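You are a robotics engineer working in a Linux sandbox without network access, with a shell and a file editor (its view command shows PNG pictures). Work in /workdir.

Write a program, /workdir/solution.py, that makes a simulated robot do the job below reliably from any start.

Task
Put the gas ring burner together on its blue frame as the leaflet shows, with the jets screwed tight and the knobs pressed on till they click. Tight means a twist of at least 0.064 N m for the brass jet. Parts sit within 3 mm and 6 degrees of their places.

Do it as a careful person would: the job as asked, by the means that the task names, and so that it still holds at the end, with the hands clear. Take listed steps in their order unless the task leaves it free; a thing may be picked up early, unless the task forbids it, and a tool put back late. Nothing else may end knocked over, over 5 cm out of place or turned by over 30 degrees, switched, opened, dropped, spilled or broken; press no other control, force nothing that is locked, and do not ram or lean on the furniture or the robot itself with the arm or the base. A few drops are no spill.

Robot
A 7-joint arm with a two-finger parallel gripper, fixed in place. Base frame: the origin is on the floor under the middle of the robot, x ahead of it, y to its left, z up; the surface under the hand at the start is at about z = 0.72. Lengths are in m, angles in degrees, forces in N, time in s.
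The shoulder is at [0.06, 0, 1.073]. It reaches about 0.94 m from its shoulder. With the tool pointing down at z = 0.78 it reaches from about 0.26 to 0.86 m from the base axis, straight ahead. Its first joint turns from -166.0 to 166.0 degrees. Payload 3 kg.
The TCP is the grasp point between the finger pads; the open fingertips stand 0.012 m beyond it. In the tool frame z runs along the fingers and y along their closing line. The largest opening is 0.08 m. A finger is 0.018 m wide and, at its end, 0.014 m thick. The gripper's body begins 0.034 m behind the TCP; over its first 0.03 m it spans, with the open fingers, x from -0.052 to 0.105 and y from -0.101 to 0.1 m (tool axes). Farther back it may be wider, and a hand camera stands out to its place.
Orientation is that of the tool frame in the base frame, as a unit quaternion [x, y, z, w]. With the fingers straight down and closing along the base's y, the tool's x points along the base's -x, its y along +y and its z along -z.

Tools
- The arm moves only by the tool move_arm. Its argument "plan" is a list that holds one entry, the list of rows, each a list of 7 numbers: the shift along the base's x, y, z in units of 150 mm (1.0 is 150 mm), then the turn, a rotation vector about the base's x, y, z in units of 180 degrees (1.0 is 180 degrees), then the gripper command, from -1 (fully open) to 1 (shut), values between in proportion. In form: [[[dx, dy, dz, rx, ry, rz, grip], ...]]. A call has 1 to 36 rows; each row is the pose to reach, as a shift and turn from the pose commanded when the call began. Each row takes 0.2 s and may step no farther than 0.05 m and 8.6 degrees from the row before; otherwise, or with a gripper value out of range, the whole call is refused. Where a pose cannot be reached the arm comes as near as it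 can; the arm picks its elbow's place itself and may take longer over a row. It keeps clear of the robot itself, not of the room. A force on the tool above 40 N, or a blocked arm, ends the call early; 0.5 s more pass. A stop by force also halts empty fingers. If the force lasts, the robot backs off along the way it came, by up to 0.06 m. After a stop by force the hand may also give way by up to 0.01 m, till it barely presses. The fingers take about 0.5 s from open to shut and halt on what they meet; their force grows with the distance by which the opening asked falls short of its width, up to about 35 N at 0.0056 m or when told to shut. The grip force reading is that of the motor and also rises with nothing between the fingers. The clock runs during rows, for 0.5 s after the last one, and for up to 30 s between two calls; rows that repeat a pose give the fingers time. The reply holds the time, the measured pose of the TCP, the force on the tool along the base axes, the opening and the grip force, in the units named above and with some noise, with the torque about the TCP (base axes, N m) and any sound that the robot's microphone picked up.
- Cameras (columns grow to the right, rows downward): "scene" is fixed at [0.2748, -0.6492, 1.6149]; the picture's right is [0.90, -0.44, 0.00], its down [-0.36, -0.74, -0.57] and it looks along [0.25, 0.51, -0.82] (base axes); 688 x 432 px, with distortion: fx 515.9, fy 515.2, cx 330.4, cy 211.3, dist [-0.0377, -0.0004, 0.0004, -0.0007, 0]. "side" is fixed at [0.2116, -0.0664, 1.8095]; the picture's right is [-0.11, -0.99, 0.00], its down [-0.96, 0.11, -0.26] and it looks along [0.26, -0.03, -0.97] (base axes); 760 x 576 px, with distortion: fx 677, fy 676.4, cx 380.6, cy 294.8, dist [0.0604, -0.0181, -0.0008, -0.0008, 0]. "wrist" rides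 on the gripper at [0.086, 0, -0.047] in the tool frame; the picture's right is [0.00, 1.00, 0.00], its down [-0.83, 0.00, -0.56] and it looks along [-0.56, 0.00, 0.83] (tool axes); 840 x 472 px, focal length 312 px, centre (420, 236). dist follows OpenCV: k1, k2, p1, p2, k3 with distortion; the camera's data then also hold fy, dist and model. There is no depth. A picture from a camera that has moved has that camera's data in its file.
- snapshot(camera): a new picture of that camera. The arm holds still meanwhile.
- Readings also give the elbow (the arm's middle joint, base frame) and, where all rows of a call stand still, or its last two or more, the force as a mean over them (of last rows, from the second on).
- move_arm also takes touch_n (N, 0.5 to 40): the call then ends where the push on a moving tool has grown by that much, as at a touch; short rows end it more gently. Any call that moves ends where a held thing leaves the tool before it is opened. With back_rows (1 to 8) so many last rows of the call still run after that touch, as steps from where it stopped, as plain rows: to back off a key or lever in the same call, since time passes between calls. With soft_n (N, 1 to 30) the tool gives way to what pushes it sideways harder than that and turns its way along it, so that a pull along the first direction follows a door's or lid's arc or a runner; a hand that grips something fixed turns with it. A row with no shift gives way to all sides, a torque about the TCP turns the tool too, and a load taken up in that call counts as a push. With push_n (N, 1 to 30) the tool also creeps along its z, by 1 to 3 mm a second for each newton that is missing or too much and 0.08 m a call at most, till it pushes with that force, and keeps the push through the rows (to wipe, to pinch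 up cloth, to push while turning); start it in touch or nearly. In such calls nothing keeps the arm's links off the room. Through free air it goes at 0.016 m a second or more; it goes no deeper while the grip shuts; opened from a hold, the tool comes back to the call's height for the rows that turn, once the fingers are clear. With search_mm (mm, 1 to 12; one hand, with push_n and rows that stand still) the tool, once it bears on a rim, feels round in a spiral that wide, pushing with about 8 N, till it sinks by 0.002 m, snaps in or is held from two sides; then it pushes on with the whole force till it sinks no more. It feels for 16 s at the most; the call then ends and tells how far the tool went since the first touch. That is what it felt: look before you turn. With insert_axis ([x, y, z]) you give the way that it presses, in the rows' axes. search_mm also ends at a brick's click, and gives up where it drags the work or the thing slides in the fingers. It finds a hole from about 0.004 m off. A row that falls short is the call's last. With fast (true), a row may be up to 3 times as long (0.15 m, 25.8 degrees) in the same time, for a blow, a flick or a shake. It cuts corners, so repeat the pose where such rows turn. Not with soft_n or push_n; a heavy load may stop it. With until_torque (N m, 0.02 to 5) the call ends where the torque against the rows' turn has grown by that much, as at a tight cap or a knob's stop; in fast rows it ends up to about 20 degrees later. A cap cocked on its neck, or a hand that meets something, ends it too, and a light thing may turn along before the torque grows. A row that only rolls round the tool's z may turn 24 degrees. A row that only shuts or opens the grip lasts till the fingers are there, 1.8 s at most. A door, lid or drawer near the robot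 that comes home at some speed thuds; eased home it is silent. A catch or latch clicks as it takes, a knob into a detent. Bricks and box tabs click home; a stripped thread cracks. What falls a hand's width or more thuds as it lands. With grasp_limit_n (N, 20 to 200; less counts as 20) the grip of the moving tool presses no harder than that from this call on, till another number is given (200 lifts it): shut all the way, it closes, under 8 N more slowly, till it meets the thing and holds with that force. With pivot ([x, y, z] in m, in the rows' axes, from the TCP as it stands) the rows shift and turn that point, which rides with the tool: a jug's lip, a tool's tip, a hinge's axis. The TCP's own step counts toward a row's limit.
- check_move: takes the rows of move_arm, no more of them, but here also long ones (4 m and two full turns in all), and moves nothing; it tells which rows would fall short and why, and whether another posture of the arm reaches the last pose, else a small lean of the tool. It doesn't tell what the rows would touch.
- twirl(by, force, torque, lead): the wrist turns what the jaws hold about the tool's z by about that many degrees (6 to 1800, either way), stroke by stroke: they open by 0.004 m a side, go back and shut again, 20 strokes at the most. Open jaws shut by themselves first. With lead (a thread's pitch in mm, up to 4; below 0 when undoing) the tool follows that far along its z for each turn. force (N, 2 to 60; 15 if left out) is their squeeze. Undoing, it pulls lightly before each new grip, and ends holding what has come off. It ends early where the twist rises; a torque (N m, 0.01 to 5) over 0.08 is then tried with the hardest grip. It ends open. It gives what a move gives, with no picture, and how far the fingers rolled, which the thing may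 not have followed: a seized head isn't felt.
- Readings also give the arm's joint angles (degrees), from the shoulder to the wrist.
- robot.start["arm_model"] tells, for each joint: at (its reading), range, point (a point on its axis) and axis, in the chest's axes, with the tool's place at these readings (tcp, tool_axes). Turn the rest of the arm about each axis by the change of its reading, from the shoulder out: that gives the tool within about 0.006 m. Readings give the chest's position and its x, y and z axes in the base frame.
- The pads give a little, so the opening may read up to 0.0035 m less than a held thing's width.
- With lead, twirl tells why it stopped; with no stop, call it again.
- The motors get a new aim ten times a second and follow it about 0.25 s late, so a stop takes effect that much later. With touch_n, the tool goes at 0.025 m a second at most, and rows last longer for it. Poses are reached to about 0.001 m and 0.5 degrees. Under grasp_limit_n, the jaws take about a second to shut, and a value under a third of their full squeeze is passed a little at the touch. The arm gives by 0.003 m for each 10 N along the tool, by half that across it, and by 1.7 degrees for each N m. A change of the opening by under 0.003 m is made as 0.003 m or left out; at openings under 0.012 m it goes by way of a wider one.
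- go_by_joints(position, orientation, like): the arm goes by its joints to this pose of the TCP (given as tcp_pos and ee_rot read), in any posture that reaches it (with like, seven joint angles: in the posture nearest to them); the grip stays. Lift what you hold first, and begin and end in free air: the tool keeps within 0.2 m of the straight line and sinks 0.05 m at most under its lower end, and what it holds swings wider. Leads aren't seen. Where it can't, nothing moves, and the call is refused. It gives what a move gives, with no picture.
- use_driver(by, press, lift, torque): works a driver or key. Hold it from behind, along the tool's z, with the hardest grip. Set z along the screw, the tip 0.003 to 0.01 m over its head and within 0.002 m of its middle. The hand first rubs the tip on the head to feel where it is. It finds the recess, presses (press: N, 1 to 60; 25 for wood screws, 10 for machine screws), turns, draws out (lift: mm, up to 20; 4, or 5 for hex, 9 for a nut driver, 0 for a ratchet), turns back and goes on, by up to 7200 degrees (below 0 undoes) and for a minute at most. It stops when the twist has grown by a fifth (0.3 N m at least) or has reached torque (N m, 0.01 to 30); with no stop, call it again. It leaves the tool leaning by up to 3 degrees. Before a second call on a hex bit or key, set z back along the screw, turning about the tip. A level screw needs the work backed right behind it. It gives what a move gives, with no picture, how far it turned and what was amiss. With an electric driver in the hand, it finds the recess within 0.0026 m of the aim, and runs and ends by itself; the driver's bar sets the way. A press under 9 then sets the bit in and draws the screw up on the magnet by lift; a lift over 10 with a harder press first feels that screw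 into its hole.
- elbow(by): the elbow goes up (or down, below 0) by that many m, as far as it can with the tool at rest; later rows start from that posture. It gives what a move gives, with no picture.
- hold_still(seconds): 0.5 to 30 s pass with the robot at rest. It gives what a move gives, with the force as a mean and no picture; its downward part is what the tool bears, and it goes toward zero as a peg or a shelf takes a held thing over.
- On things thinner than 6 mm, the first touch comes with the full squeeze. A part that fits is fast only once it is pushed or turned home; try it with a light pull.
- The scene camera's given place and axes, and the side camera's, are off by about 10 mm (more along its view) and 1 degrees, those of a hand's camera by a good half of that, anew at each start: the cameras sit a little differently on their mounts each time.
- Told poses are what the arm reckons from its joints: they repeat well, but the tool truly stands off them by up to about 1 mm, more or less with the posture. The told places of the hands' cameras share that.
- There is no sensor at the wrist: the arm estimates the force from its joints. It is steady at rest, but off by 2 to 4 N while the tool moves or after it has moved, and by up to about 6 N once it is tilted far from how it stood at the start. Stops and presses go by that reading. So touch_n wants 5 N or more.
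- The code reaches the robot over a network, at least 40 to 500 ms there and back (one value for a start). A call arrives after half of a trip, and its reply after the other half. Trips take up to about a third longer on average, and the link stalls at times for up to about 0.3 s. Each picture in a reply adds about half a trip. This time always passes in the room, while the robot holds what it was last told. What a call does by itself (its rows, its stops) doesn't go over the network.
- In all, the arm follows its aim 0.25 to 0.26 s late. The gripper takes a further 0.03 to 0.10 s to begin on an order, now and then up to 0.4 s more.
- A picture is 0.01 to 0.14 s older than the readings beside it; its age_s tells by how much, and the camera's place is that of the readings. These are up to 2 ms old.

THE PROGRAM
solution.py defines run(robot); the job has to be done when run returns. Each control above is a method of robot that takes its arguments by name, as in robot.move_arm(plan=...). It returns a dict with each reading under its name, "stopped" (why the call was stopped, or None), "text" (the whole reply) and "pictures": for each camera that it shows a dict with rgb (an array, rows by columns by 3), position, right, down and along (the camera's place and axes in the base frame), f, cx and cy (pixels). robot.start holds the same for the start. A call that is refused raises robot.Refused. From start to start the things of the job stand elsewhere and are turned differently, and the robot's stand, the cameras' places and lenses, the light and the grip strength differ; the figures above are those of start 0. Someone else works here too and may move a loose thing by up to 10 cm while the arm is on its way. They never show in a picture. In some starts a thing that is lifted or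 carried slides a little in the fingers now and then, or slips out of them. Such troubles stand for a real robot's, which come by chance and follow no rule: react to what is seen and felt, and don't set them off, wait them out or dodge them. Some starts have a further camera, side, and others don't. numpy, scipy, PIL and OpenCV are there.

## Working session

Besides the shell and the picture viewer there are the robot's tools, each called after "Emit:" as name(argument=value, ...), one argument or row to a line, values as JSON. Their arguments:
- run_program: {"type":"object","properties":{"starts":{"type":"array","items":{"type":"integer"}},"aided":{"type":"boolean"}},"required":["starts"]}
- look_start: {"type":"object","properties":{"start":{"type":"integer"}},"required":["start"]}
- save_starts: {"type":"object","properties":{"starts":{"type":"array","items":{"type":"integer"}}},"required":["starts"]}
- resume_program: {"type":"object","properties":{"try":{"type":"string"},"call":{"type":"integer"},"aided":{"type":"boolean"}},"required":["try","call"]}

Start 0 reads:
clock: 0.0
tcp_pos: [0.431, 0.0817, 1.0052]
ee_rot: [0.0, 1.0, 0.0, 0.0]
ft_force: [0.0, 0.0, 0.0]
moment: [0.0, 0.0, 0.0]
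opening: 0.0799
grip_force: 0.1
joint angles: [11.6, -24.5, 0.9, 154.3, 0.4, 50.2, 12.1]
elbow: [0.0049, -0.0099, 1.3951]
chest position: [-0.0001, 0.0001, 1.0728]
chest axes: [[1.0, 0.0, 0.0], [0.0, 1.0, 0.0], [0.0, 0.0, 1.0]]
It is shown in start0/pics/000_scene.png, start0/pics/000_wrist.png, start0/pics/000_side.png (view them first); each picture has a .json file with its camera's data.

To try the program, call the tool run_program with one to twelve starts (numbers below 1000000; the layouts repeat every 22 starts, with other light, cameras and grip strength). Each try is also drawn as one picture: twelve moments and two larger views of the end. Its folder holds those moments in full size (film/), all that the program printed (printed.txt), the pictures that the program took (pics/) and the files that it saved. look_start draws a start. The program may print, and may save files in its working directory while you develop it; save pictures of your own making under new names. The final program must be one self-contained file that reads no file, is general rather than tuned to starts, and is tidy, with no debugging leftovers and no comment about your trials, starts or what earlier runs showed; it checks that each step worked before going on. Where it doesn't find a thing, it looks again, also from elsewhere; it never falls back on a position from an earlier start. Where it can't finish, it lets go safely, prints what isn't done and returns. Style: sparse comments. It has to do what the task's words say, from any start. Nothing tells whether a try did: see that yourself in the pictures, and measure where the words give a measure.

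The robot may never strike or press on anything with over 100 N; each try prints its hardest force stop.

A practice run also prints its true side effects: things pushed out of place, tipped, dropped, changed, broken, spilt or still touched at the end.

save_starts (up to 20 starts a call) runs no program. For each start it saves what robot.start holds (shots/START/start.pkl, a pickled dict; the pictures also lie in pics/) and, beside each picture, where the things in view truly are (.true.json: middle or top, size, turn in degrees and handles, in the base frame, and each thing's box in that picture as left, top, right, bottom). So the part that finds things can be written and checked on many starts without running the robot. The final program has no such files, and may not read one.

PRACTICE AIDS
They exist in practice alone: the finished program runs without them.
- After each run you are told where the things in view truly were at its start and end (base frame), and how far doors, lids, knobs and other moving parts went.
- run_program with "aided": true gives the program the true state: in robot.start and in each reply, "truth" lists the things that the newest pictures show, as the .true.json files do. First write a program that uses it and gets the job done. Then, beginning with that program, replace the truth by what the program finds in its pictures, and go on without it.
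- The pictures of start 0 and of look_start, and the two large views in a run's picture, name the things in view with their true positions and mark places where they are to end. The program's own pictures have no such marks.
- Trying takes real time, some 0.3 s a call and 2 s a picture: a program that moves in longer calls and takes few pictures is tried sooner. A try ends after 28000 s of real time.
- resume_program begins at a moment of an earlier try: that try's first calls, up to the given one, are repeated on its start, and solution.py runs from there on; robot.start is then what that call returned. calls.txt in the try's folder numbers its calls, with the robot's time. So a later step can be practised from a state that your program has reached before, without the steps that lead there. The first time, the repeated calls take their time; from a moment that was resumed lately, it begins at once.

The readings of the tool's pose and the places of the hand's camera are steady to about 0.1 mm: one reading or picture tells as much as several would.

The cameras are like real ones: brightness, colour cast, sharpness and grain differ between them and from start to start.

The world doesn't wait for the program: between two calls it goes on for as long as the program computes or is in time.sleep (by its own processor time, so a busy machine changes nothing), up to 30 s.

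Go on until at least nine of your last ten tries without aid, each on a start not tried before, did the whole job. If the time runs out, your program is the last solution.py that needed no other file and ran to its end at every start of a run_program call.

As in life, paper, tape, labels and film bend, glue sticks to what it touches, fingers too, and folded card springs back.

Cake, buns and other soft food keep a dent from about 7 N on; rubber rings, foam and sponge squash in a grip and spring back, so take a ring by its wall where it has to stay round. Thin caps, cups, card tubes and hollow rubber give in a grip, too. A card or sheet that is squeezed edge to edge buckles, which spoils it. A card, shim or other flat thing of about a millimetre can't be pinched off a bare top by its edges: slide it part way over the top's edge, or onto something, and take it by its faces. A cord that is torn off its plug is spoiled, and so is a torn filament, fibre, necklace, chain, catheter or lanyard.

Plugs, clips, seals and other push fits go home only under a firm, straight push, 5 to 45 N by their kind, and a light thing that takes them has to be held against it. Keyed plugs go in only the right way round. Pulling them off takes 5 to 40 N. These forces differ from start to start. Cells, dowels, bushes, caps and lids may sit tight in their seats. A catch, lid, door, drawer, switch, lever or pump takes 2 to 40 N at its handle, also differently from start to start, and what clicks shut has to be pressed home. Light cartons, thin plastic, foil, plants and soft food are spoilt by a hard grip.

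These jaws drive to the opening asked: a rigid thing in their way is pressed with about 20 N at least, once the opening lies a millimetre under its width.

```bash
cd /workdir; ls -laR . | head -50; nproc; free -g; python3 -c "import cv2, scipy, numpy; print(cv2.__version__, scipy.__version__, numpy.__version__)"; cat start0/pics/*.json
```

```text
.:
total 16
drwxr-xr-x  4 agent agent 4096 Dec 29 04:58 .
drwxr-xr-x 22 root  root  4096 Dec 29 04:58 ..
drwxr-xr-x  2 agent agent 4096 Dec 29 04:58 pics
drwxr-xr-x  3 agent agent 4096 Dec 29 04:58 start0

./pics:
total 8
drwxr-xr-x 2 agent agent 4096 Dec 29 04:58 .
drwxr-xr-x 4 agent agent 4096 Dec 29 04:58 ..

./start0:
total 12
drwxr-xr-x 3 agent agent 4096 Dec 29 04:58 .
drwxr-xr-x 4 agent agent 4096 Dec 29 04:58 ..
drwxr-xr-x 2 agent agent 4096 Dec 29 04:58 pics

./start0/pics:
total 1524
drwxr-xr-x 2 agent agent   4096 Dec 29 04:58 .
drwxr-xr-x 3 agent agent   4096 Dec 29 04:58 ..
-rw-r--r-- 1 agent agent    275 Jan  1  1970 000_scene.json
-rw-r--r-- 1 agent agent 402062 Jan  1  1970 000_scene.png
-rw-r--r-- 1 agent agent    279 Jan  1  1970 000_side.json
-rw-r--r-- 1 agent agent 601874 Jan  1  1970 000_side.png
-rw-r--r-- 1 agent agent    196 Jan  1  1970 000_wrist.json
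-rw-r--r-- 1 agent agent 531294 Jan  1  1970 000_wrist.png
2
               total        used        free      shared  buff/cache   available
Mem:               3           0           3           0           0           3
Swap:              0           0           0
4.12.0 1.16.1 2.3.5
{"position": [0.2748, -0.6492, 1.6149], "right": [0.8997, -0.4365, 0.0], "down": [-0.3593, -0.7405, -0.568], "along": [0.248, 0.511, -0.823], "f": 515.9, "cx": 330.4, "cy": 211.3, "fy": 515.2, "dist": [-0.0377, -0.0004, 0.0004, -0.0007, 0], "model": "radial", "age_s": 0.113}{"position": [0.2116, -0.0664, 1.8095], "right": [-0.1125, -0.9937, 0.0], "down": [-0.9599, 0.1086, -0.2584], "along": [0.2567, -0.0291, -0.966], "f": 677.0, "cx": 380.6, "cy": 294.8, "fy": 676.4, "dist": [0.0604, -0.0181, -0.0008, -0.0008, 0], "model": "radial", "age_s": 0.088}{"position": [0.3456, 0.0814, 1.0533], "right": [0.0007, 1.0, -0.0015], "down": [0.8269, 0.0003, 0.5624], "along": [0.5624, -0.0017, -0.8269], "f": 312.4, "cx": 420.0, "cy": 236.0, "age_s": 0.104}
```

View /workdir/start0/pics/000_scene.png

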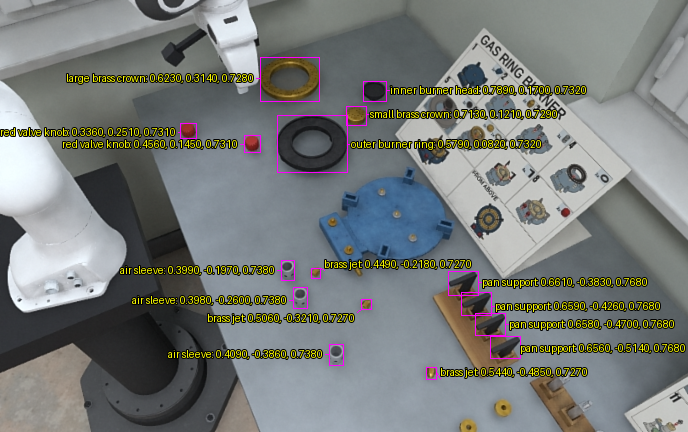

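View /workdir/start0/pics/000_wrist.png

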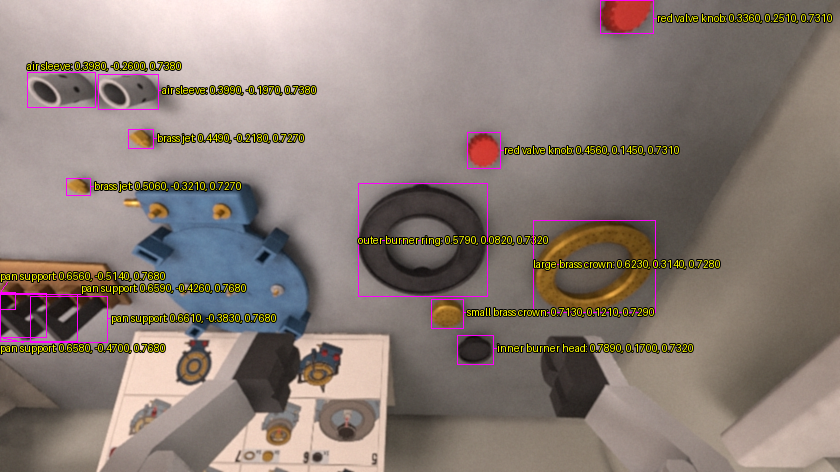

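View /workdir/start0/pics/000_side.png

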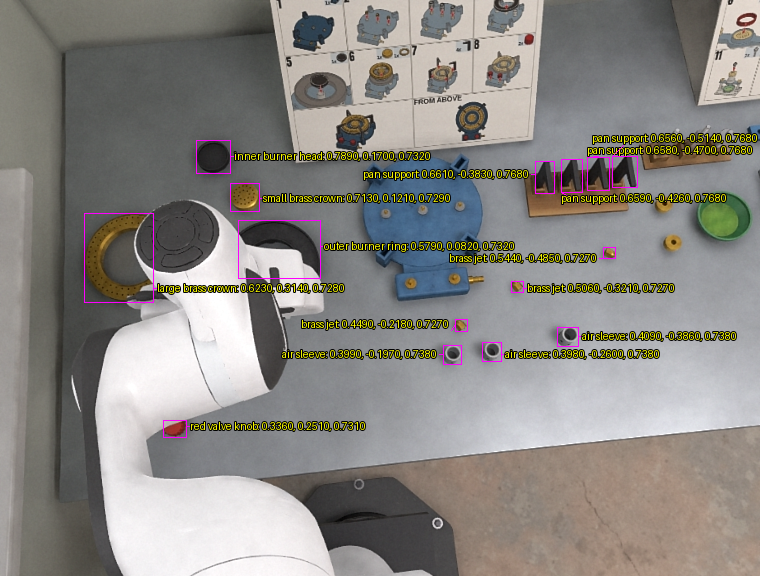

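Emit:
save_starts(
  starts=[0,1,2,3,4,5,6,7,8,9,10,11,12,13,14,15,16,17,18,19],
)

```text
shots/0: start.pkl, pics/000_scene.true.json, pics/000_wrist.true.json, pics/000_side.true.json
shots/1: start.pkl, pics/000_scene.true.json, pics/000_wrist.true.json, pics/000_side.true.json
shots/2: start.pkl, pics/000_scene.true.json, pics/000_wrist.true.json, pics/000_side.true.json
shots/3: start.pkl, pics/000_scene.true.json, pics/000_wrist.true.json, pics/000_side.true.json
shots/4: start.pkl, pics/000_scene.true.json, pics/000_wrist.true.json, pics/000_side.true.json
shots/5: start.pkl, pics/000_scene.true.json, pics/000_wrist.true.json, pics/000_side.true.json
shots/6: start.pkl, pics/000_scene.true.json, pics/000_wrist.true.json, pics/000_side.true.json
shots/7: start.pkl, pics/000_scene.true.json, pics/000_wrist.true.json, pics/000_side.true.json
shots/8: start.pkl, pics/000_scene.true.json, pics/000_wrist.true.json, pics/000_side.true.json
shots/9: start.pkl, pics/000_scene.true.json, pics/000_wrist.true.json, pics/000_side.true.json
shots/10: start.pkl, pics/000_scene.true.json, pics/000_wrist.true.json, pics/000_side.true.json
shots/11: start.pkl, pics/000_scene.true.json, pics/000_wrist.true.json, pics/000_side.true.json
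shots/12: start.pkl, pics/000_scene.true.json, pics/000_wrist.true.json, pics/000_side.true.json
shots/13: start.pkl, pics/000_scene.true.json, pics/000_wrist.true.json, pics/000_side.true.json
shots/14: start.pkl, pics/000_scene.true.json, pics/000_wrist.true.json, pics/000_side.true.json
shots/15: start.pkl, pics/000_scene.true.json, pics/000_wrist.true.json, pics/000_side.true.json
shots/16: start.pkl, pics/000_scene.true.json, pics/000_wrist.true.json, pics/000_side.true.json
shots/17: start.pkl, pics/000_scene.true.json, pics/000_wrist.true.json, pics/000_side.true.json
shots/18: start.pkl, pics/000_scene.true.json, pics/000_wrist.true.json, pics/000_side.true.json
shots/19: start.pkl, pics/000_scene.true.json, pics/000_wrist.true.json, pics/000_side.true.json
```

```bash
cd /workdir; ls -R shots | head -40; cat shots/0/pics/*scene*.true.json
```

```text
shots:
0
1
10
11
12
13
14
15
16
17
18
19
2
3
4
5
6
7
8
9

shots/0:
pics
start.pkl

shots/0/pics:
000_scene.json
000_scene.png
000_scene.true.json
000_side.json
000_side.png
000_side.true.json
000_wrist.json
000_wrist.png
000_wrist.true.json

shots/1:
pics
start.pkl
{"time_s": 0.0, "things": [{"name": "air sleeve", "centre": [0.399, -0.197, 0.738], "size": [0.025, 0.025, 0.036], "yaw": 78.0, "tilt": 0, "foot_top_z": [0.72, 0.756], "box": [281, 260, 294, 280]}, {"name": "air sleeve", "centre": [0.398, -0.26, 0.738], "size": [0.025, 0.025, 0.036], "yaw": 118.0, "tilt": 0, "foot_top_z": [0.72, 0.756], "box": [293, 287, 307, 308]}, {"name": "air sleeve", "centre": [0.409, -0.386, 0.738], "size": [0.025, 0.025, 0.036], "yaw": 151.0, "tilt": 0, "foot_top_z": [0.72, 0.756], "box": [329, 344, 343, 365]}, {"name": "outer burner ring", "centre": [0.579, 0.082, 0.732], "size": [0.16, 0.16, 0.024], "yaw": -179.0, "tilt": 0, "foot_top_z":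 [0.72, 0.744], "box": [277, 115, 347, 172]}, {"name": "inner burner head", "centre": [0.789, 0.17, 0.732], "size": [0.056, 0.056, 0.024], "yaw": 80.0, "tilt": 0, "foot_top_z": [0.72, 0.744], "box": [363, 81, 386, 101]}, {"name": "large brass crown", "centre": [0.623, 0.314, 0.728], "size": [0.152, 0.152, 0.017], "yaw": -4.0, "tilt": 0, "foot_top_z": [0.72, 0.737], "box": [260, 57, 319, 101]}, {"name": "small brass crown", "centre": [0.713, 0.121, 0.729], "size": [0.048, 0.048, 0.017], "yaw": 93.0, "tilt": 0, "foot_top_z": [0.72, 0.737], "box": [346, 106, 366, 125]}, {"name": "pan support", "centre": [0.661, -0.383, 0.768], "size": [0.056, 0.008, 0.08], "yaw": -2.0, "tilt": 0, "foot_top_z": [0.728, 0.808], "box": [448, 271, 478, 295]}, {"name": "pan support", "centre": [0.659, -0.426, 0.768], "size": [0.056, 0.008, 0.08], "yaw": -2.0, "tilt": 0, "foot_top_z": [0.728, 0.808], "box": [461, 292, 491, 315]}, {"name": "pan support", "centre": [0.658, -0.47, 0.768], "size": [0.056, 0.008, 0.08], "yaw": -2.0, "tilt": 0, "foot_top_z": [0.728, 0.808], "box": [475, 313, 505, 335]}, {"name": "pan support", "centre": [0.656, -0.514, 0.768], "size": [0.056, 0.008, 0.08], "yaw": -2.0, "tilt": 0, "foot_top_z": [0.728, 0.808], "box": [490, 336, 520, 358]}, {"name": "brass jet", "centre": [0.449, -0.218, 0.727], "size": [0.014, 0.016, 0.017], "yaw": 34.0, "tilt": 90, "foot_top_z": [0.72, 0.734], "box": [311, 268, 320, 278]}, {"name": "brass jet", "centre": [0.506, -0.321, 0.727], "size": [0.014, 0.016, 0.017], "yaw": 35.0, "tilt": 90, "foot_top_z": [0.72, 0.734], "box": [361, 299, 371, 309]}, {"name": "brass jet", "centre": [0.544, -0.485, 0.727], "size": [0.014, 0.016, 0.017], "yaw": -120.0, "tilt": 90, "foot_top_z": [0.72, 0.734], "box": [426, 367, 436, 379]}, {"name": "red valve knob",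 "centre": [0.456, 0.145, 0.731], "size": [0.032, 0.032, 0.022], "yaw": -68.0, "tilt": 0, "foot_top_z": [0.72, 0.742], "box": [244, 135, 260, 152]}, {"name": "red valve knob", "centre": [0.336, 0.251, 0.731], "size": [0.032, 0.032, 0.022], "yaw": -13.0, "tilt": 0, "foot_top_z": [0.72, 0.742], "box": [180, 123, 196, 138]}]}
```

Emit:
save_starts(
  starts=[20,21,22,23,24,25,26,27,28,29,30,31,32,33,34,35,36,37,38,39],
)

```text
shots/20: start.pkl, pics/000_scene.true.json, pics/000_wrist.true.json, pics/000_side.true.json
shots/21: start.pkl, pics/000_scene.true.json, pics/000_wrist.true.json, pics/000_side.true.json
shots/22: start.pkl, pics/000_scene.true.json, pics/000_wrist.true.json, pics/000_side.true.json
shots/23: start.pkl, pics/000_scene.true.json, pics/000_wrist.true.json, pics/000_side.true.json
shots/24: start.pkl, pics/000_scene.true.json, pics/000_wrist.true.json, pics/000_side.true.json
shots/25: start.pkl, pics/000_scene.true.json, pics/000_wrist.true.json, pics/000_side.true.json
shots/26: start.pkl, pics/000_scene.true.json, pics/000_wrist.true.json, pics/000_side.true.json
shots/27: start.pkl, pics/000_scene.true.json, pics/000_wrist.true.json, pics/000_side.true.json
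shots/28: start.pkl, pics/000_scene.true.json, pics/000_wrist.true.json, pics/000_side.true.json
shots/29: start.pkl, pics/000_scene.true.json, pics/000_wrist.true.json, pics/000_side.true.json
shots/30: start.pkl, pics/000_scene.true.json, pics/000_wrist.true.json, pics/000_side.true.json
shots/31: start.pkl, pics/000_scene.true.json, pics/000_wrist.true.json, pics/000_side.true.json
shots/32: start.pkl, pics/000_scene.true.json, pics/000_wrist.true.json, pics/000_side.true.json
shots/33: start.pkl, pics/000_scene.true.json, pics/000_wrist.true.json, pics/000_side.true.json
shots/34: start.pkl, pics/000_scene.true.json, pics/000_wrist.true.json, pics/000_side.true.json
shots/35: start.pkl, pics/000_scene.true.json, pics/000_wrist.true.json, pics/000_side.true.json
shots/36: start.pkl, pics/000_scene.true.json, pics/000_wrist.true.json, pics/000_side.true.json
shots/37: start.pkl, pics/000_scene.true.json, pics/000_wrist.true.json, pics/000_side.true.json
shots/38: start.pkl, pics/000_scene.true.json, pics/000_wrist.true.json, pics/000_side.true.json
shots/39: start.pkl, pics/000_scene.true.json, pics/000_wrist.true.json, pics/000_side.true.json
```

```bash
cd /workdir; python3 -c "
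import pickle,numpy as np
d=pickle.load(open('shots/0/start.pkl','rb'))
for k,v in d.items():
    if k=='pictures':
        for c,p in v.items(): print(c,{a:(b.shape if hasattr(b,'shape') else b) for a,b in p.items()})
    else: print(k,v)
"
mkdir -p v; python3 -c "
import cv2,numpy as np
for g in range(4):
    ims=[cv2.resize(cv2.imread(f'/workdir/shots/{i}/pics/000_scene.png'),(688,432)) for i in range(g*6,g*6+6) if i<20]
    while len(ims)<6: ims.append(np.zeros_like(ims[0]))
    cv2.imwrite(f'/workdir/v/m{g}.png',np.vstack([np.hstack(ims[i:i+2]) for i in (0,2,4)]))
"
```

```text
stopped None
text clock: 0.0
tcp_pos: [0.431, 0.0817, 1.0052]
ee_rot: [0.0, 1.0, 0.0, 0.0]
ft_force: [0.0, 0.0, 0.0]
moment: [0.0, 0.0, 0.0]
opening: 0.0799
grip_force: 0.1
joint angles: [11.6, -24.5, 0.9, 154.3, 0.4, 50.2, 12.1]
elbow: [0.0049, -0.0099, 1.3951]
chest position: [-0.0001, 0.0001, 1.0728]
chest axes: [[1.0, 0.0, 0.0], [0.0, 1.0, 0.0], [0.0, 0.0, 1.0]]
clock 0.0
tcp_pos [0.431, 0.0817, 1.0052]
ee_rot [0.0, 1.0, 0.0, 0.0]
ft_force [0.0, 0.0, 0.0]
moment [0.0, 0.0, 0.0]
opening 0.0799
grip_force 0.1
joint angles [11.6, -24.5, 0.9, 154.3, 0.4, 50.2, 12.1]
elbow [0.0049, -0.0099, 1.3951]
chest position [-0.0001, 0.0001, 1.0728]
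chest axes [[1.0, 0.0, 0.0], [0.0, 1.0, 0.0], [0.0, 0.0, 1.0]]
scene {'position': (3,), 'right': (3,), 'down': (3,), 'along': (3,), 'f': 515.9, 'cx': 330.4, 'cy': 211.3, 'fy': 515.2, 'dist': (5,), 'model': 'radial', 'age_s': 0.113, 'rgb': (432, 688, 3)}
wrist {'position': (3,), 'right': (3,), 'down': (3,), 'along': (3,), 'f': 312.4, 'cx': 420.0, 'cy': 236.0, 'age_s': 0.104, 'rgb': (472, 840, 3)}
side {'position': (3,), 'right': (3,), 'down': (3,), 'along': (3,), 'f': 677.0, 'cx': 380.6, 'cy': 294.8, 'fy': 676.4, 'dist': (5,), 'model': 'radial', 'age_s': 0.088, 'rgb': (576, 760, 3)}
arm_model {'at': [11.59, -24.49, 0.87, 154.29, 0.45, 50.19, 12.13], 'range': [[-164.0, 164.0], [-99.0, 99.0], [-164.0, 164.0], [6.0, 174.0], [-164.0, 164.0], [-33.0, 179.0], [-209.0, 119.0]], 'point': [[0.06, 0.0, 0.0], [0.06, 0.0, 0.0], [-0.0683, -0.0263, 0.2876], [0.005, -0.01, 0.3218], [0.3449, 0.0635, 0.1393], [0.3449, 0.0635, 0.1393], [0.431, 0.0819, 0.0323]], 'axis': [[0.0, 0.0, 1.0], [-0.2009, 0.9796, 0.0], [-0.406, -0.0833, 0.9101], [-0.2145, 0.9767, -0.0063], [0.7512, 0.1608, -0.6402], [-0.2096, 0.9778, -0.0003], [0.0001, -0.0003, -1.0]], 'slides': [False, False, False, False, False, False, False], 'tcp': [0.431, 0.0818, -0.0677], 'tool_axes': [[-1.0, 0.0006, -0.0001], [0.0006, 1.0, -0.0003], [0.0001, -0.0003, -1.0]]}
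```

View /workdir/v/m0.png

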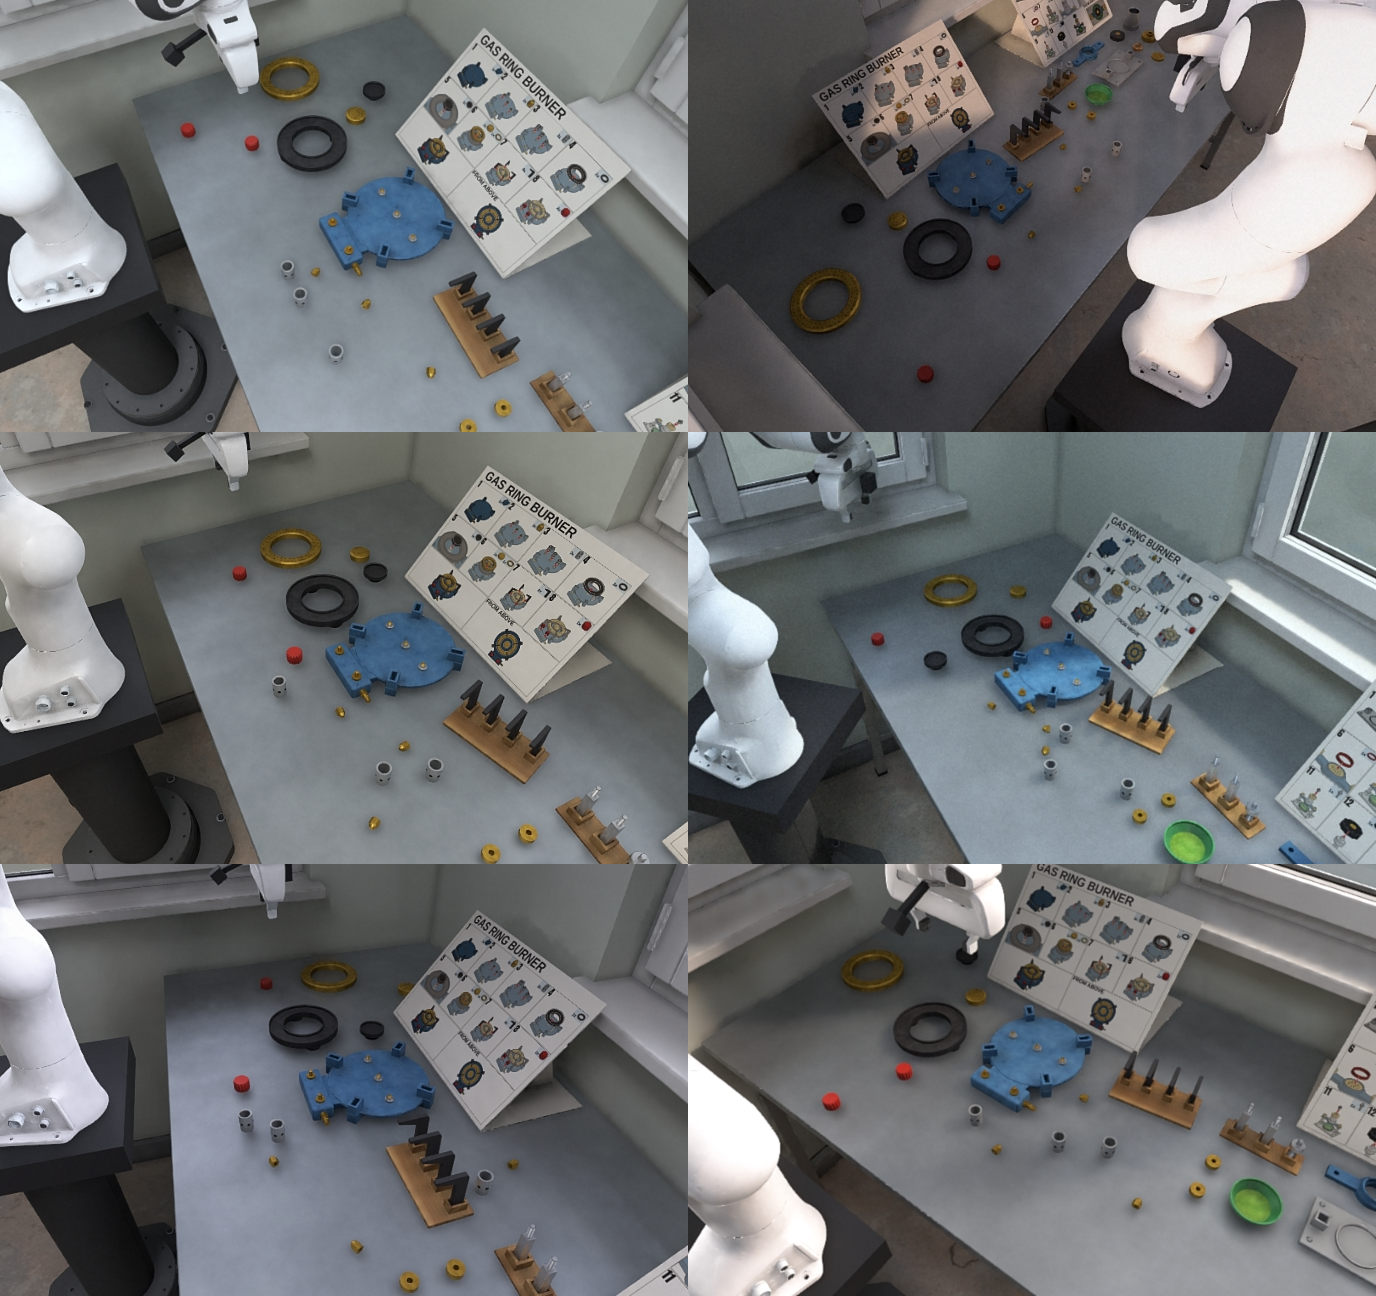

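View /workdir/v/m1.png

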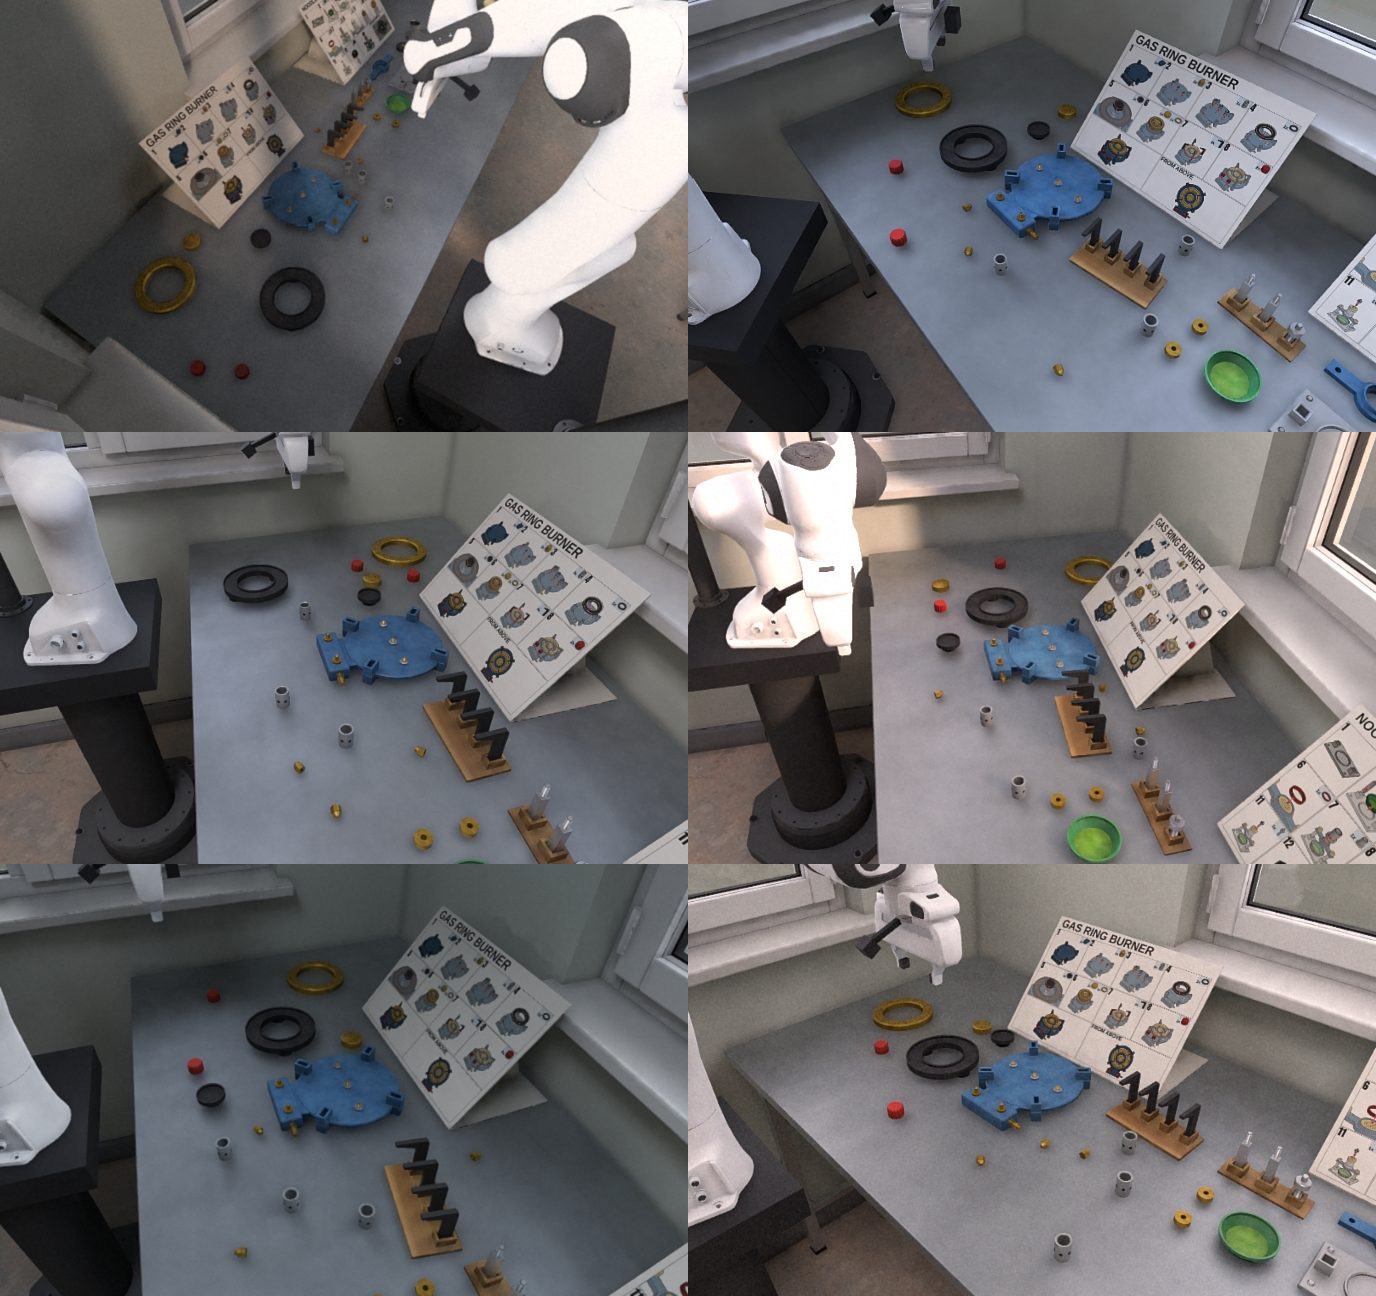

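```bash
cd /workdir; cat > stat.py <<'E'
import json,glob,pickle,numpy as np,collections
A=collections.defaultdict(list)
for s in range(40):
    seen={}
    for f in glob.glob(f'shots/{s}/pics/*.true.json'):
        for t in json.load(open(f))['things']:
            seen[(t['name'],tuple(t['centre']))]=t
    d=pickle.load(open(f'shots/{s}/start.pkl','rb'))
    print(s,d['tcp_pos'],d['ee_rot'],d['chest position'],len(seen),[k for k in d if k in('scene','side','wrist')],d['wrist']['f'],d['wrist']['rgb'].shape,d['scene']['rgb'].shape,d['joint angles'])
    for t in seen.values(): A[t['name']].append((s,t))
for n,l in A.items():
    c=np.array([t['centre'] for s,t in l]);print(n,len(l),c.min(0),c.max(0),set(tuple(t['size']) for s,t in l),set(t['tilt'] for s,t in l),set(tuple(t['foot_top_z']) for s,t in l), set(k for s,t in l for k in t))
for n in ['pan support','outer burner ring','large brass crown']:
    print(n,[(s,t['yaw']) for s,t in A[n]][::(4 if n[0]=='p' else 1)])
E
mv stat.py st.py; python3 st.py
```

```text
Traceback (most recent call last):
  File "/workdir/st.py", line 9, in <module>
    print(s,d['tcp_pos'],d['ee_rot'],d['chest position'],len(seen),[k for k in d if k in('scene','side','wrist')],d['wrist']['f'],d['wrist']['rgb'].shape,d['scene']['rgb'].shape,d['joint angles'])
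                                                                                                                  ~^^^^^^^^^
KeyError: 'wrist'
```

```bash
cd /workdir; sed -i "s/\[k for k in d if k in('scene','side','wrist')\],d\['wrist'\]\['f'\],d\['wrist'\]\['rgb'\].shape,d\['scene'\]\['rgb'\].shape/list(d['pictures']),d['pictures']['wrist']['f'],d['pictures']['wrist']['rgb'].shape,d['pictures']['scene']['rgb'].shape/" st.py; python3 st.py
```

```text
0 [0.431, 0.0817, 1.0052] [0.0, 1.0, 0.0, 0.0] [-0.0001, 0.0001, 1.0728] 16 ['scene', 'wrist', 'side'] 312.4 (472, 840, 3) (432, 688, 3) [11.6, -24.5, 0.9, 154.3, 0.4, 50.2, 12.1]
1 [0.2746, -0.3936, 1.0182] [0.0, 1.0, 0.001, 0.0] [0.0, -0.0, 1.073] 16 ['scene', 'wrist', 'side'] 312.4 (472, 840, 3) (432, 688, 3) [-59.7, -13.2, -1.7, 141.6, -0.5, 51.7, -61.1]
2 [0.436, 0.2128, 0.9771] [0.0, 1.0, 0.0, 0.0] [-0.0, 0.0001, 1.073] 16 ['scene', 'wrist', 'side'] 312.4 (472, 840, 3) (432, 688, 3) [29.2, -12.0, 0.3, 147.3, 0.1, 44.7, 29.4]
3 [0.0835, 0.4682, 1.0642] [-0.002, 1.0, -0.001, 0.0] [0.0001, -0.0, 1.073] 16 ['scene', 'wrist', 'side'] 312.4 (472, 840, 3) (432, 688, 3) [69.0, -13.5, 17.4, 134.0, 4.6, 59.1, 83.3]
4 [0.5019, 0.2257, 1.0062] [0.0, 1.0, 0.0, 0.0] [-0.0001, 0.0, 1.073] 16 ['scene', 'wrist', 'side'] 312.4 (472, 840, 3) (432, 688, 3) [26.9, -4.1, 0.2, 133.7, 0.0, 50.4, 27.0]
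5 [0.4967, 0.0014, 1.0735] [-0.001, 1.0, 0.0, 0.0] [0.0001, -0.0001, 1.073] 16 ['scene', 'wrist', 'side'] 312.4 (472, 840, 3) (432, 688, 3) [0.1, -19.2, 0.1, 138.8, 0.0, 60.4, 0.1]
6 [0.4231, -0.3597, 0.9752] [0.0, 1.0, 0.0, 0.0] [-0.0, -0.0001, 1.0729] 16 ['scene', 'wrist', 'side'] 312.4 (472, 840, 3) (432, 688, 3) [-43.9, 1.0, -0.8, 132.6, 0.0, 46.3, -44.8]
7 [0.4064, 0.3856, 1.0127] [0.001, 1.0, 0.001, 0.001] [0.0001, -0.0001, 1.073] 16 ['scene', 'wrist', 'side'] 312.4 (472, 840, 3) (432, 688, 3) [47.3, -1.1, 0.7, 129.0, 0.0, 52.0, 48.1]
8 [0.519, 0.1937, 0.975] [0.0, 1.0, 0.0, 0.0] [-0.0001, -0.0, 1.073] 16 ['scene', 'wrist', 'side'] 312.4 (472, 840, 3) (432, 688, 3) [21.6, -1.0, 1.3, 135.1, 0.0, 45.8, 22.9]
9 [0.2366, -0.4574, 1.0174] [0.0, 1.0, 0.0, 0.0] [0.0002, 0.0, 1.0729] 16 ['scene', 'wrist', 'side'] 312.4 (472, 840, 3) (432, 688, 3) [-66.5, -6.0, -2.4, 134.0, -0.3, 52.0, -68.7]
10 [0.3644, 0.1671, 1.0532] [-0.001, 1.0, 0.0, 0.0] [0.0001, -0.0, 1.0731] 16 ['scene', 'wrist', 'side'] 312.4 (472, 840, 3) (432, 688, 3) [28.7, -35.3, 0.1, 155.0, 0.1, 60.3, 28.6]
11 [0.4825, -0.0491, 0.9945] [0.0, 1.0, 0.0, 0.0] [-0.0001, 0.0001, 1.0731] 16 ['scene', 'wrist', 'side'] 312.4 (472, 840, 3) (432, 688, 3) [-2.9, -15.0, -3.8, 147.3, -1.3, 47.7, -5.6]
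12 [0.4599, -0.155, 1.0413] [0.0, 1.0, 0.0, 0.0] [-0.0001, -0.0001, 1.073] 16 ['scene', 'wrist', 'side'] 312.4 (472, 840, 3) (432, 688, 3) [-1.8, -19.5, -18.8, 143.0, -7.5, 55.7, -15.3]
13 [0.4205, -0.0368, 0.9738] [-0.001, 1.0, 0.0, 0.0] [-0.0, -0.0002, 1.0731] 16 ['scene', 'wrist', 'side'] 312.4 (472, 840, 3) (432, 688, 3) [-4.8, -24.3, -1.0, 159.5, -0.7, 44.9, -5.4]
14 [0.3681, -0.1711, 1.0372] [-0.003, 1.0, -0.001, 0.001] [-0.0001, 0.0, 1.0729] 16 ['scene', 'wrist', 'side'] 312.4 (472, 840, 3) (432, 688, 3) [-28.2, -33.1, -0.8, 155.9, -0.7, 57.1, -28.8]
15 [0.4359, 0.0282, 0.9956] [0.001, 1.0, 0.0, 0.001] [0.0, -0.0, 1.0732] 16 ['scene', 'wrist', 'side'] 312.4 (472, 840, 3) (432, 688, 3) [4.3, -24.1, 0.0, 155.6, -0.1, 48.4, 4.4]
16 [0.4558, 0.1657, 1.0089] [0.0, 1.0, 0.0, 0.0] [-0.0001, 0.0, 1.073] 16 ['scene', 'wrist', 'side'] 312.4 (472, 840, 3) (432, 688, 3) [21.6, -15.7, 1.1, 145.7, 0.4, 50.0, 22.4]
17 [0.1221, 0.5408, 1.0244] [-0.001, 1.0, 0.0, 0.0] [-0.0002, -0.0, 1.0729] 16 ['scene', 'wrist', 'side'] 312.4 (472, 840, 3) (432, 688, 3) [82.6, 2.3, 0.9, 123.0, 0.0, 54.7, 83.4]
18 [0.5097, 0.2126, 1.0421] [0.0, 1.0, 0.0, 0.0] [0.0, 0.0001, 1.0731] 16 ['scene', 'wrist', 'side'] 312.4 (472, 840, 3) (432, 688, 3) [25.1, -6.7, 0.2, 130.8, 0.0, 55.9, 25.3]
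19 [0.4006, -0.2735, 1.0527] [0.0, 1.0, 0.0, 0.0] [0.0001, -0.0001, 1.0729] 16 ['scene', 'wrist', 'side'] 312.4 (472, 840, 3) (432, 688, 3) [9.3, -25.5, -45.2, 140.0, -20.6, 60.2, -22.5]
20 [0.5101, 0.2309, 0.9904] [0.002, 1.0, 0.001, 0.001] [-0.0001, 0.0001, 1.0731] 16 ['scene', 'wrist', 'side'] 312.4 (472, 840, 3) (432, 688, 3) [25.6, -1.3, 1.6, 132.9, 0.1, 48.2, 27.2]
21 [0.2581, 0.3772, 1.0591] [0.0, 1.0, 0.0, 0.0] [0.0001, 0.0, 1.0729] 16 ['scene', 'wrist', 'side'] 312.4 (472, 840, 3) (432, 688, 3) [61.4, -20.2, 0.9, 141.9, 0.3, 58.3, 62.0]
22 [0.3561, -0.2148, 0.985] [0.0, 1.0, 0.0, 0.0] [0.0, 0.0001, 1.0732] 16 ['scene', 'wrist', 'side'] 312.4 (472, 840, 3) (432, 688, 3) [-34.4, -25.0, -1.6, 158.1, -0.9, 46.8, -35.3]
23 [0.4289, -0.0658, 1.0155] [0.0, 1.0, 0.0, 0.0] [0.0001, 0.0002, 1.073] 16 ['scene', 'wrist', 'side'] 312.4 (472, 840, 3) (432, 688, 3) [-9.1, -26.6, -1.0, 154.3, -0.6, 52.3, -9.7]
24 [0.484, 0.0231, 0.9927] [-0.001, 1.0, 0.0, -0.001] [0.0, -0.0001, 1.073] 16 ['scene', 'wrist', 'side'] 312.4 (472, 840, 3) (432, 688, 3) [2.3, -14.8, 0.8, 147.5, 0.2, 47.5, 2.9]
25 [0.071, 0.4716, 1.072] [0.0, 1.0, 0.0, 0.0] [0.0002, -0.0001, 1.0731] 16 ['scene', 'wrist', 'side'] 312.4 (472, 840, 3) (432, 688, 3) [64.4, -14.1, 23.1, 132.8, 6.3, 60.3, 83.7]
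26 [0.4387, -0.2067, 1.0137] [0.0, 1.0, 0.0, -0.001] [0.0, -0.0001, 1.073] 16 ['scene', 'wrist', 'side'] 312.4 (472, 840, 3) (432, 688, 3) [8.2, -19.3, -36.3, 144.5, -14.3, 52.2, -17.6]
27 [0.4746, -0.0996, 1.0285] [0.0, 1.0, 0.0, 0.0] [-0.0001, 0.0, 1.0729] 16 ['scene', 'wrist', 'side'] 312.4 (472, 840, 3) (432, 688, 3) [-1.9, -18.2, -11.4, 144.6, -4.4, 53.4, -10.1]
28 [0.4254, 0.2356, 1.0305] [0.0, 1.0, 0.0, 0.0] [0.0001, 0.0, 1.073] 16 ['scene', 'wrist', 'side'] 312.4 (472, 840, 3) (432, 688, 3) [32.0, -16.6, 0.8, 143.1, 0.3, 53.5, 32.6]
29 [0.4173, 0.1441, 1.0197] [0.001, 1.0, 0.0, -0.002] [-0.0, -0.0, 1.073] 16 ['scene', 'wrist', 'side'] 312.4 (472, 840, 3) (432, 688, 3) [20.2, -24.8, 1.7, 152.2, 1.0, 52.8, 21.3]
30 [0.2514, -0.329, 0.9836] [0.0, 1.0, 0.0, 0.0] [-0.0002, 0.0001, 1.0731] 16 ['scene', 'wrist', 'side'] 312.4 (472, 840, 3) (432, 688, 3) [-58.9, -21.9, -1.0, 155.7, -0.5, 46.2, -59.4]
31 [0.4673, -0.1286, 1.0596] [0.0, 1.0, 0.0, 0.0] [-0.0002, 0.0, 1.073] 16 ['scene', 'wrist', 'side'] 312.4 (472, 840, 3) (432, 688, 3) [-8.1, -20.3, -8.9, 141.7, -3.7, 58.4, -14.6]
32 [0.4286, 0.0691, 0.9795] [0.001, 1.0, 0.001, 0.0] [-0.0, -0.0001, 1.0731] 16 ['scene', 'wrist', 'side'] 312.4 (472, 840, 3) (432, 688, 3) [10.3, -22.6, 0.3, 157.0, 0.2, 45.5, 10.5]
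33 [0.4807, 0.2288, 1.0089] [0.0, 1.0, 0.0, 0.0] [-0.0001, -0.0, 1.073] 16 ['scene', 'wrist', 'side'] 312.4 (472, 840, 3) (432, 688, 3) [28.5, -7.2, 0.1, 136.7, 0.0, 50.5, 28.5]
34 [0.4764, 0.1096, 0.9811] [-0.001, 1.0, 0.0, 0.0] [-0.0, -0.0001, 1.073] 16 ['scene', 'wrist', 'side'] 312.4 (472, 840, 3) (432, 688, 3) [14.6, -12.6, 0.1, 147.3, 0.0, 45.3, 14.7]
35 [0.3931, -0.2851, 1.0669] [0.0, 1.0, 0.0, 0.001] [-0.0001, 0.0002, 1.0728] 16 ['scene', 'wrist', 'side'] 312.4 (472, 840, 3) (432, 688, 3) [8.1, -26.6, -45.1, 138.4, -20.8, 62.6, -23.8]
36 [0.369, -0.3291, 0.9834] [0.0, 1.0, 0.0, 0.0] [0.0, 0.0, 1.0729] 16 ['scene', 'wrist', 'side'] 312.4 (472, 840, 3) (432, 688, 3) [-45.1, -9.3, -1.7, 143.4, -0.4, 45.9, -46.6]
37 [0.4719, -0.1144, 0.9837] [-0.001, 1.0, 0.0, 0.0] [0.0001, -0.0001, 1.0729] 16 ['scene', 'wrist', 'side'] 312.4 (472, 840, 3) (432, 688, 3) [5.7, -14.4, -21.4, 147.6, -7.3, 46.0, -10.1]
38 [0.3604, -0.2406, 0.9915] [-0.001, 1.0, 0.0, 0.0] [0.0001, -0.0001, 1.0731] 16 ['scene', 'wrist', 'side'] 312.4 (472, 840, 3) (432, 688, 3) [-38.3, -22.0, -0.5, 154.5, -0.2, 47.6, -38.6]
39 [0.4851, 0.018, 1.0146] [0.0, 1.0, 0.0, 0.0] [0.0, 0.0001, 1.0731] 16 ['scene', 'wrist', 'side'] 312.4 (472, 840, 3) (432, 688, 3) [1.8, -16.9, 0.6, 146.0, 0.2, 51.0, 2.2]
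air sleeve 120 [ 0.339 -0.602  0.738] [0.918 0.203 0.738] {(0.025, 0.025, 0.036)} {0} {(0.72, 0.756)} {'foot_top_z', 'size', 'name', 'yaw', 'tilt', 'box', 'centre'}
outer burner ring 40 [ 0.391 -0.064  0.732] [0.59  0.531 0.732] {(0.16, 0.16, 0.024)} {0} {(0.72, 0.744)} {'foot_top_z', 'size', 'name', 'yaw', 'tilt', 'box', 'centre'}
inner burner head 40 [ 0.286 -0.145  0.732] [0.817 0.611 0.732] {(0.056, 0.056, 0.024)} {0} {(0.72, 0.744)} {'foot_top_z', 'size', 'name', 'yaw', 'tilt', 'box', 'centre'}
large brass crown 40 [0.212 0.123 0.728] [0.863 0.819 0.728] {(0.152, 0.152, 0.017)} {0} {(0.72, 0.737)} {'foot_top_z', 'size', 'name', 'yaw', 'tilt', 'box', 'centre'}
small brass crown 40 [ 0.401 -0.023  0.728] [0.903 0.713 0.729] {(0.048, 0.048, 0.017)} {0} {(0.72, 0.737)} {'foot_top_z', 'size', 'name', 'yaw', 'tilt', 'box', 'centre'}
pan support 160 [ 0.608 -0.567  0.768] [0.852 0.322 0.768] {(0.056, 0.008, 0.08)} {0} {(0.728, 0.808)} {'foot_top_z', 'size', 'name', 'yaw', 'tilt', 'box', 'centre'}
brass jet 120 [ 0.34  -0.544  0.727] [0.813 0.345 0.727] {(0.014, 0.016, 0.017)} {90} {(0.72, 0.734)} {'foot_top_z', 'size', 'name', 'yaw', 'tilt', 'box', 'centre'}
red valve knob 80 [ 0.11  -0.142  0.731] [0.827 0.615 0.731] {(0.032, 0.032, 0.022)} {0} {(0.72, 0.742)} {'foot_top_z', 'size', 'name', 'yaw', 'tilt', 'box', 'centre'}
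pan support [(0, -2.0), (1, -8.0), (2, 18.0), (3, 70.0), (4, 2.0), (5, 8.0), (6, 2.0), (7, 57.0), (8, 2.0), (9, -4.0), (10, -8.0), (11, -3.0), (12, 8.0), (13, -4.0), (14, 0.0), (15, -13.0), (16, 0.0), (17, 37.0), (18, 0.0), (19, -2.0), (20, -13.0), (21, 48.0), (22, -2.0), (23, -8.0), (24, 18.0), (25, 70.0), (26, 2.0), (27, 8.0), (28, 2.0), (29, 57.0), (30, 2.0), (31, -4.0), (32, -8.0), (33, -3.0), (34, 8.0), (35, -4.0), (36, 0.0), (37, -13.0), (38, 0.0), (39, 37.0)]
outer burner ring [(0, -179.0), (1, -90.0), (2, -91.0), (3, -42.0), (4, -84.0), (5, -91.0), (6, -59.0), (7, -43.0), (8, 31.0), (9, -89.0), (10, -97.0), (11, -88.0), (12, -77.0), (13, -90.0), (14, -85.0), (15, 167.0), (16, -91.0), (17, -48.0), (18, -90.0), (19, -89.0), (20, -89.0), (21, -49.0), (22, -179.0), (23, -91.0), (24, -91.0), (25, -42.0), (26, -84.0), (27, -91.0), (28, -59.0), (29, -43.0), (30, 31.0), (31, -89.0), (32, -97.0), (33, -88.0), (34, -77.0), (35, -90.0), (36, -85.0), (37, 167.0), (38, -91.0), (39, -48.0)]
large brass crown [(0, -4.0), (1, -117.0), (2, 85.0), (3, -56.0), (4, -82.0), (5, -142.0), (6, -174.0), (7, -122.0), (8, 6.0), (9, 131.0), (10, 95.0), (11, -163.0), (12, 156.0), (13, -23.0), (14, 88.0), (15, 1.0), (16, -106.0), (17, -19.0), (18, 66.0), (19, 88.0), (20, -95.0), (21, -92.0), (22, -4.0), (23, -117.0), (24, 85.0), (25, -56.0), (26, -82.0), (27, -142.0), (28, -174.0), (29, -122.0), (30, 6.0), (31, 131.0), (32, 95.0), (33, -163.0), (34, 156.0), (35, -23.0), (36, 88.0), (37, 1.0), (38, -106.0), (39, -19.0)]
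```

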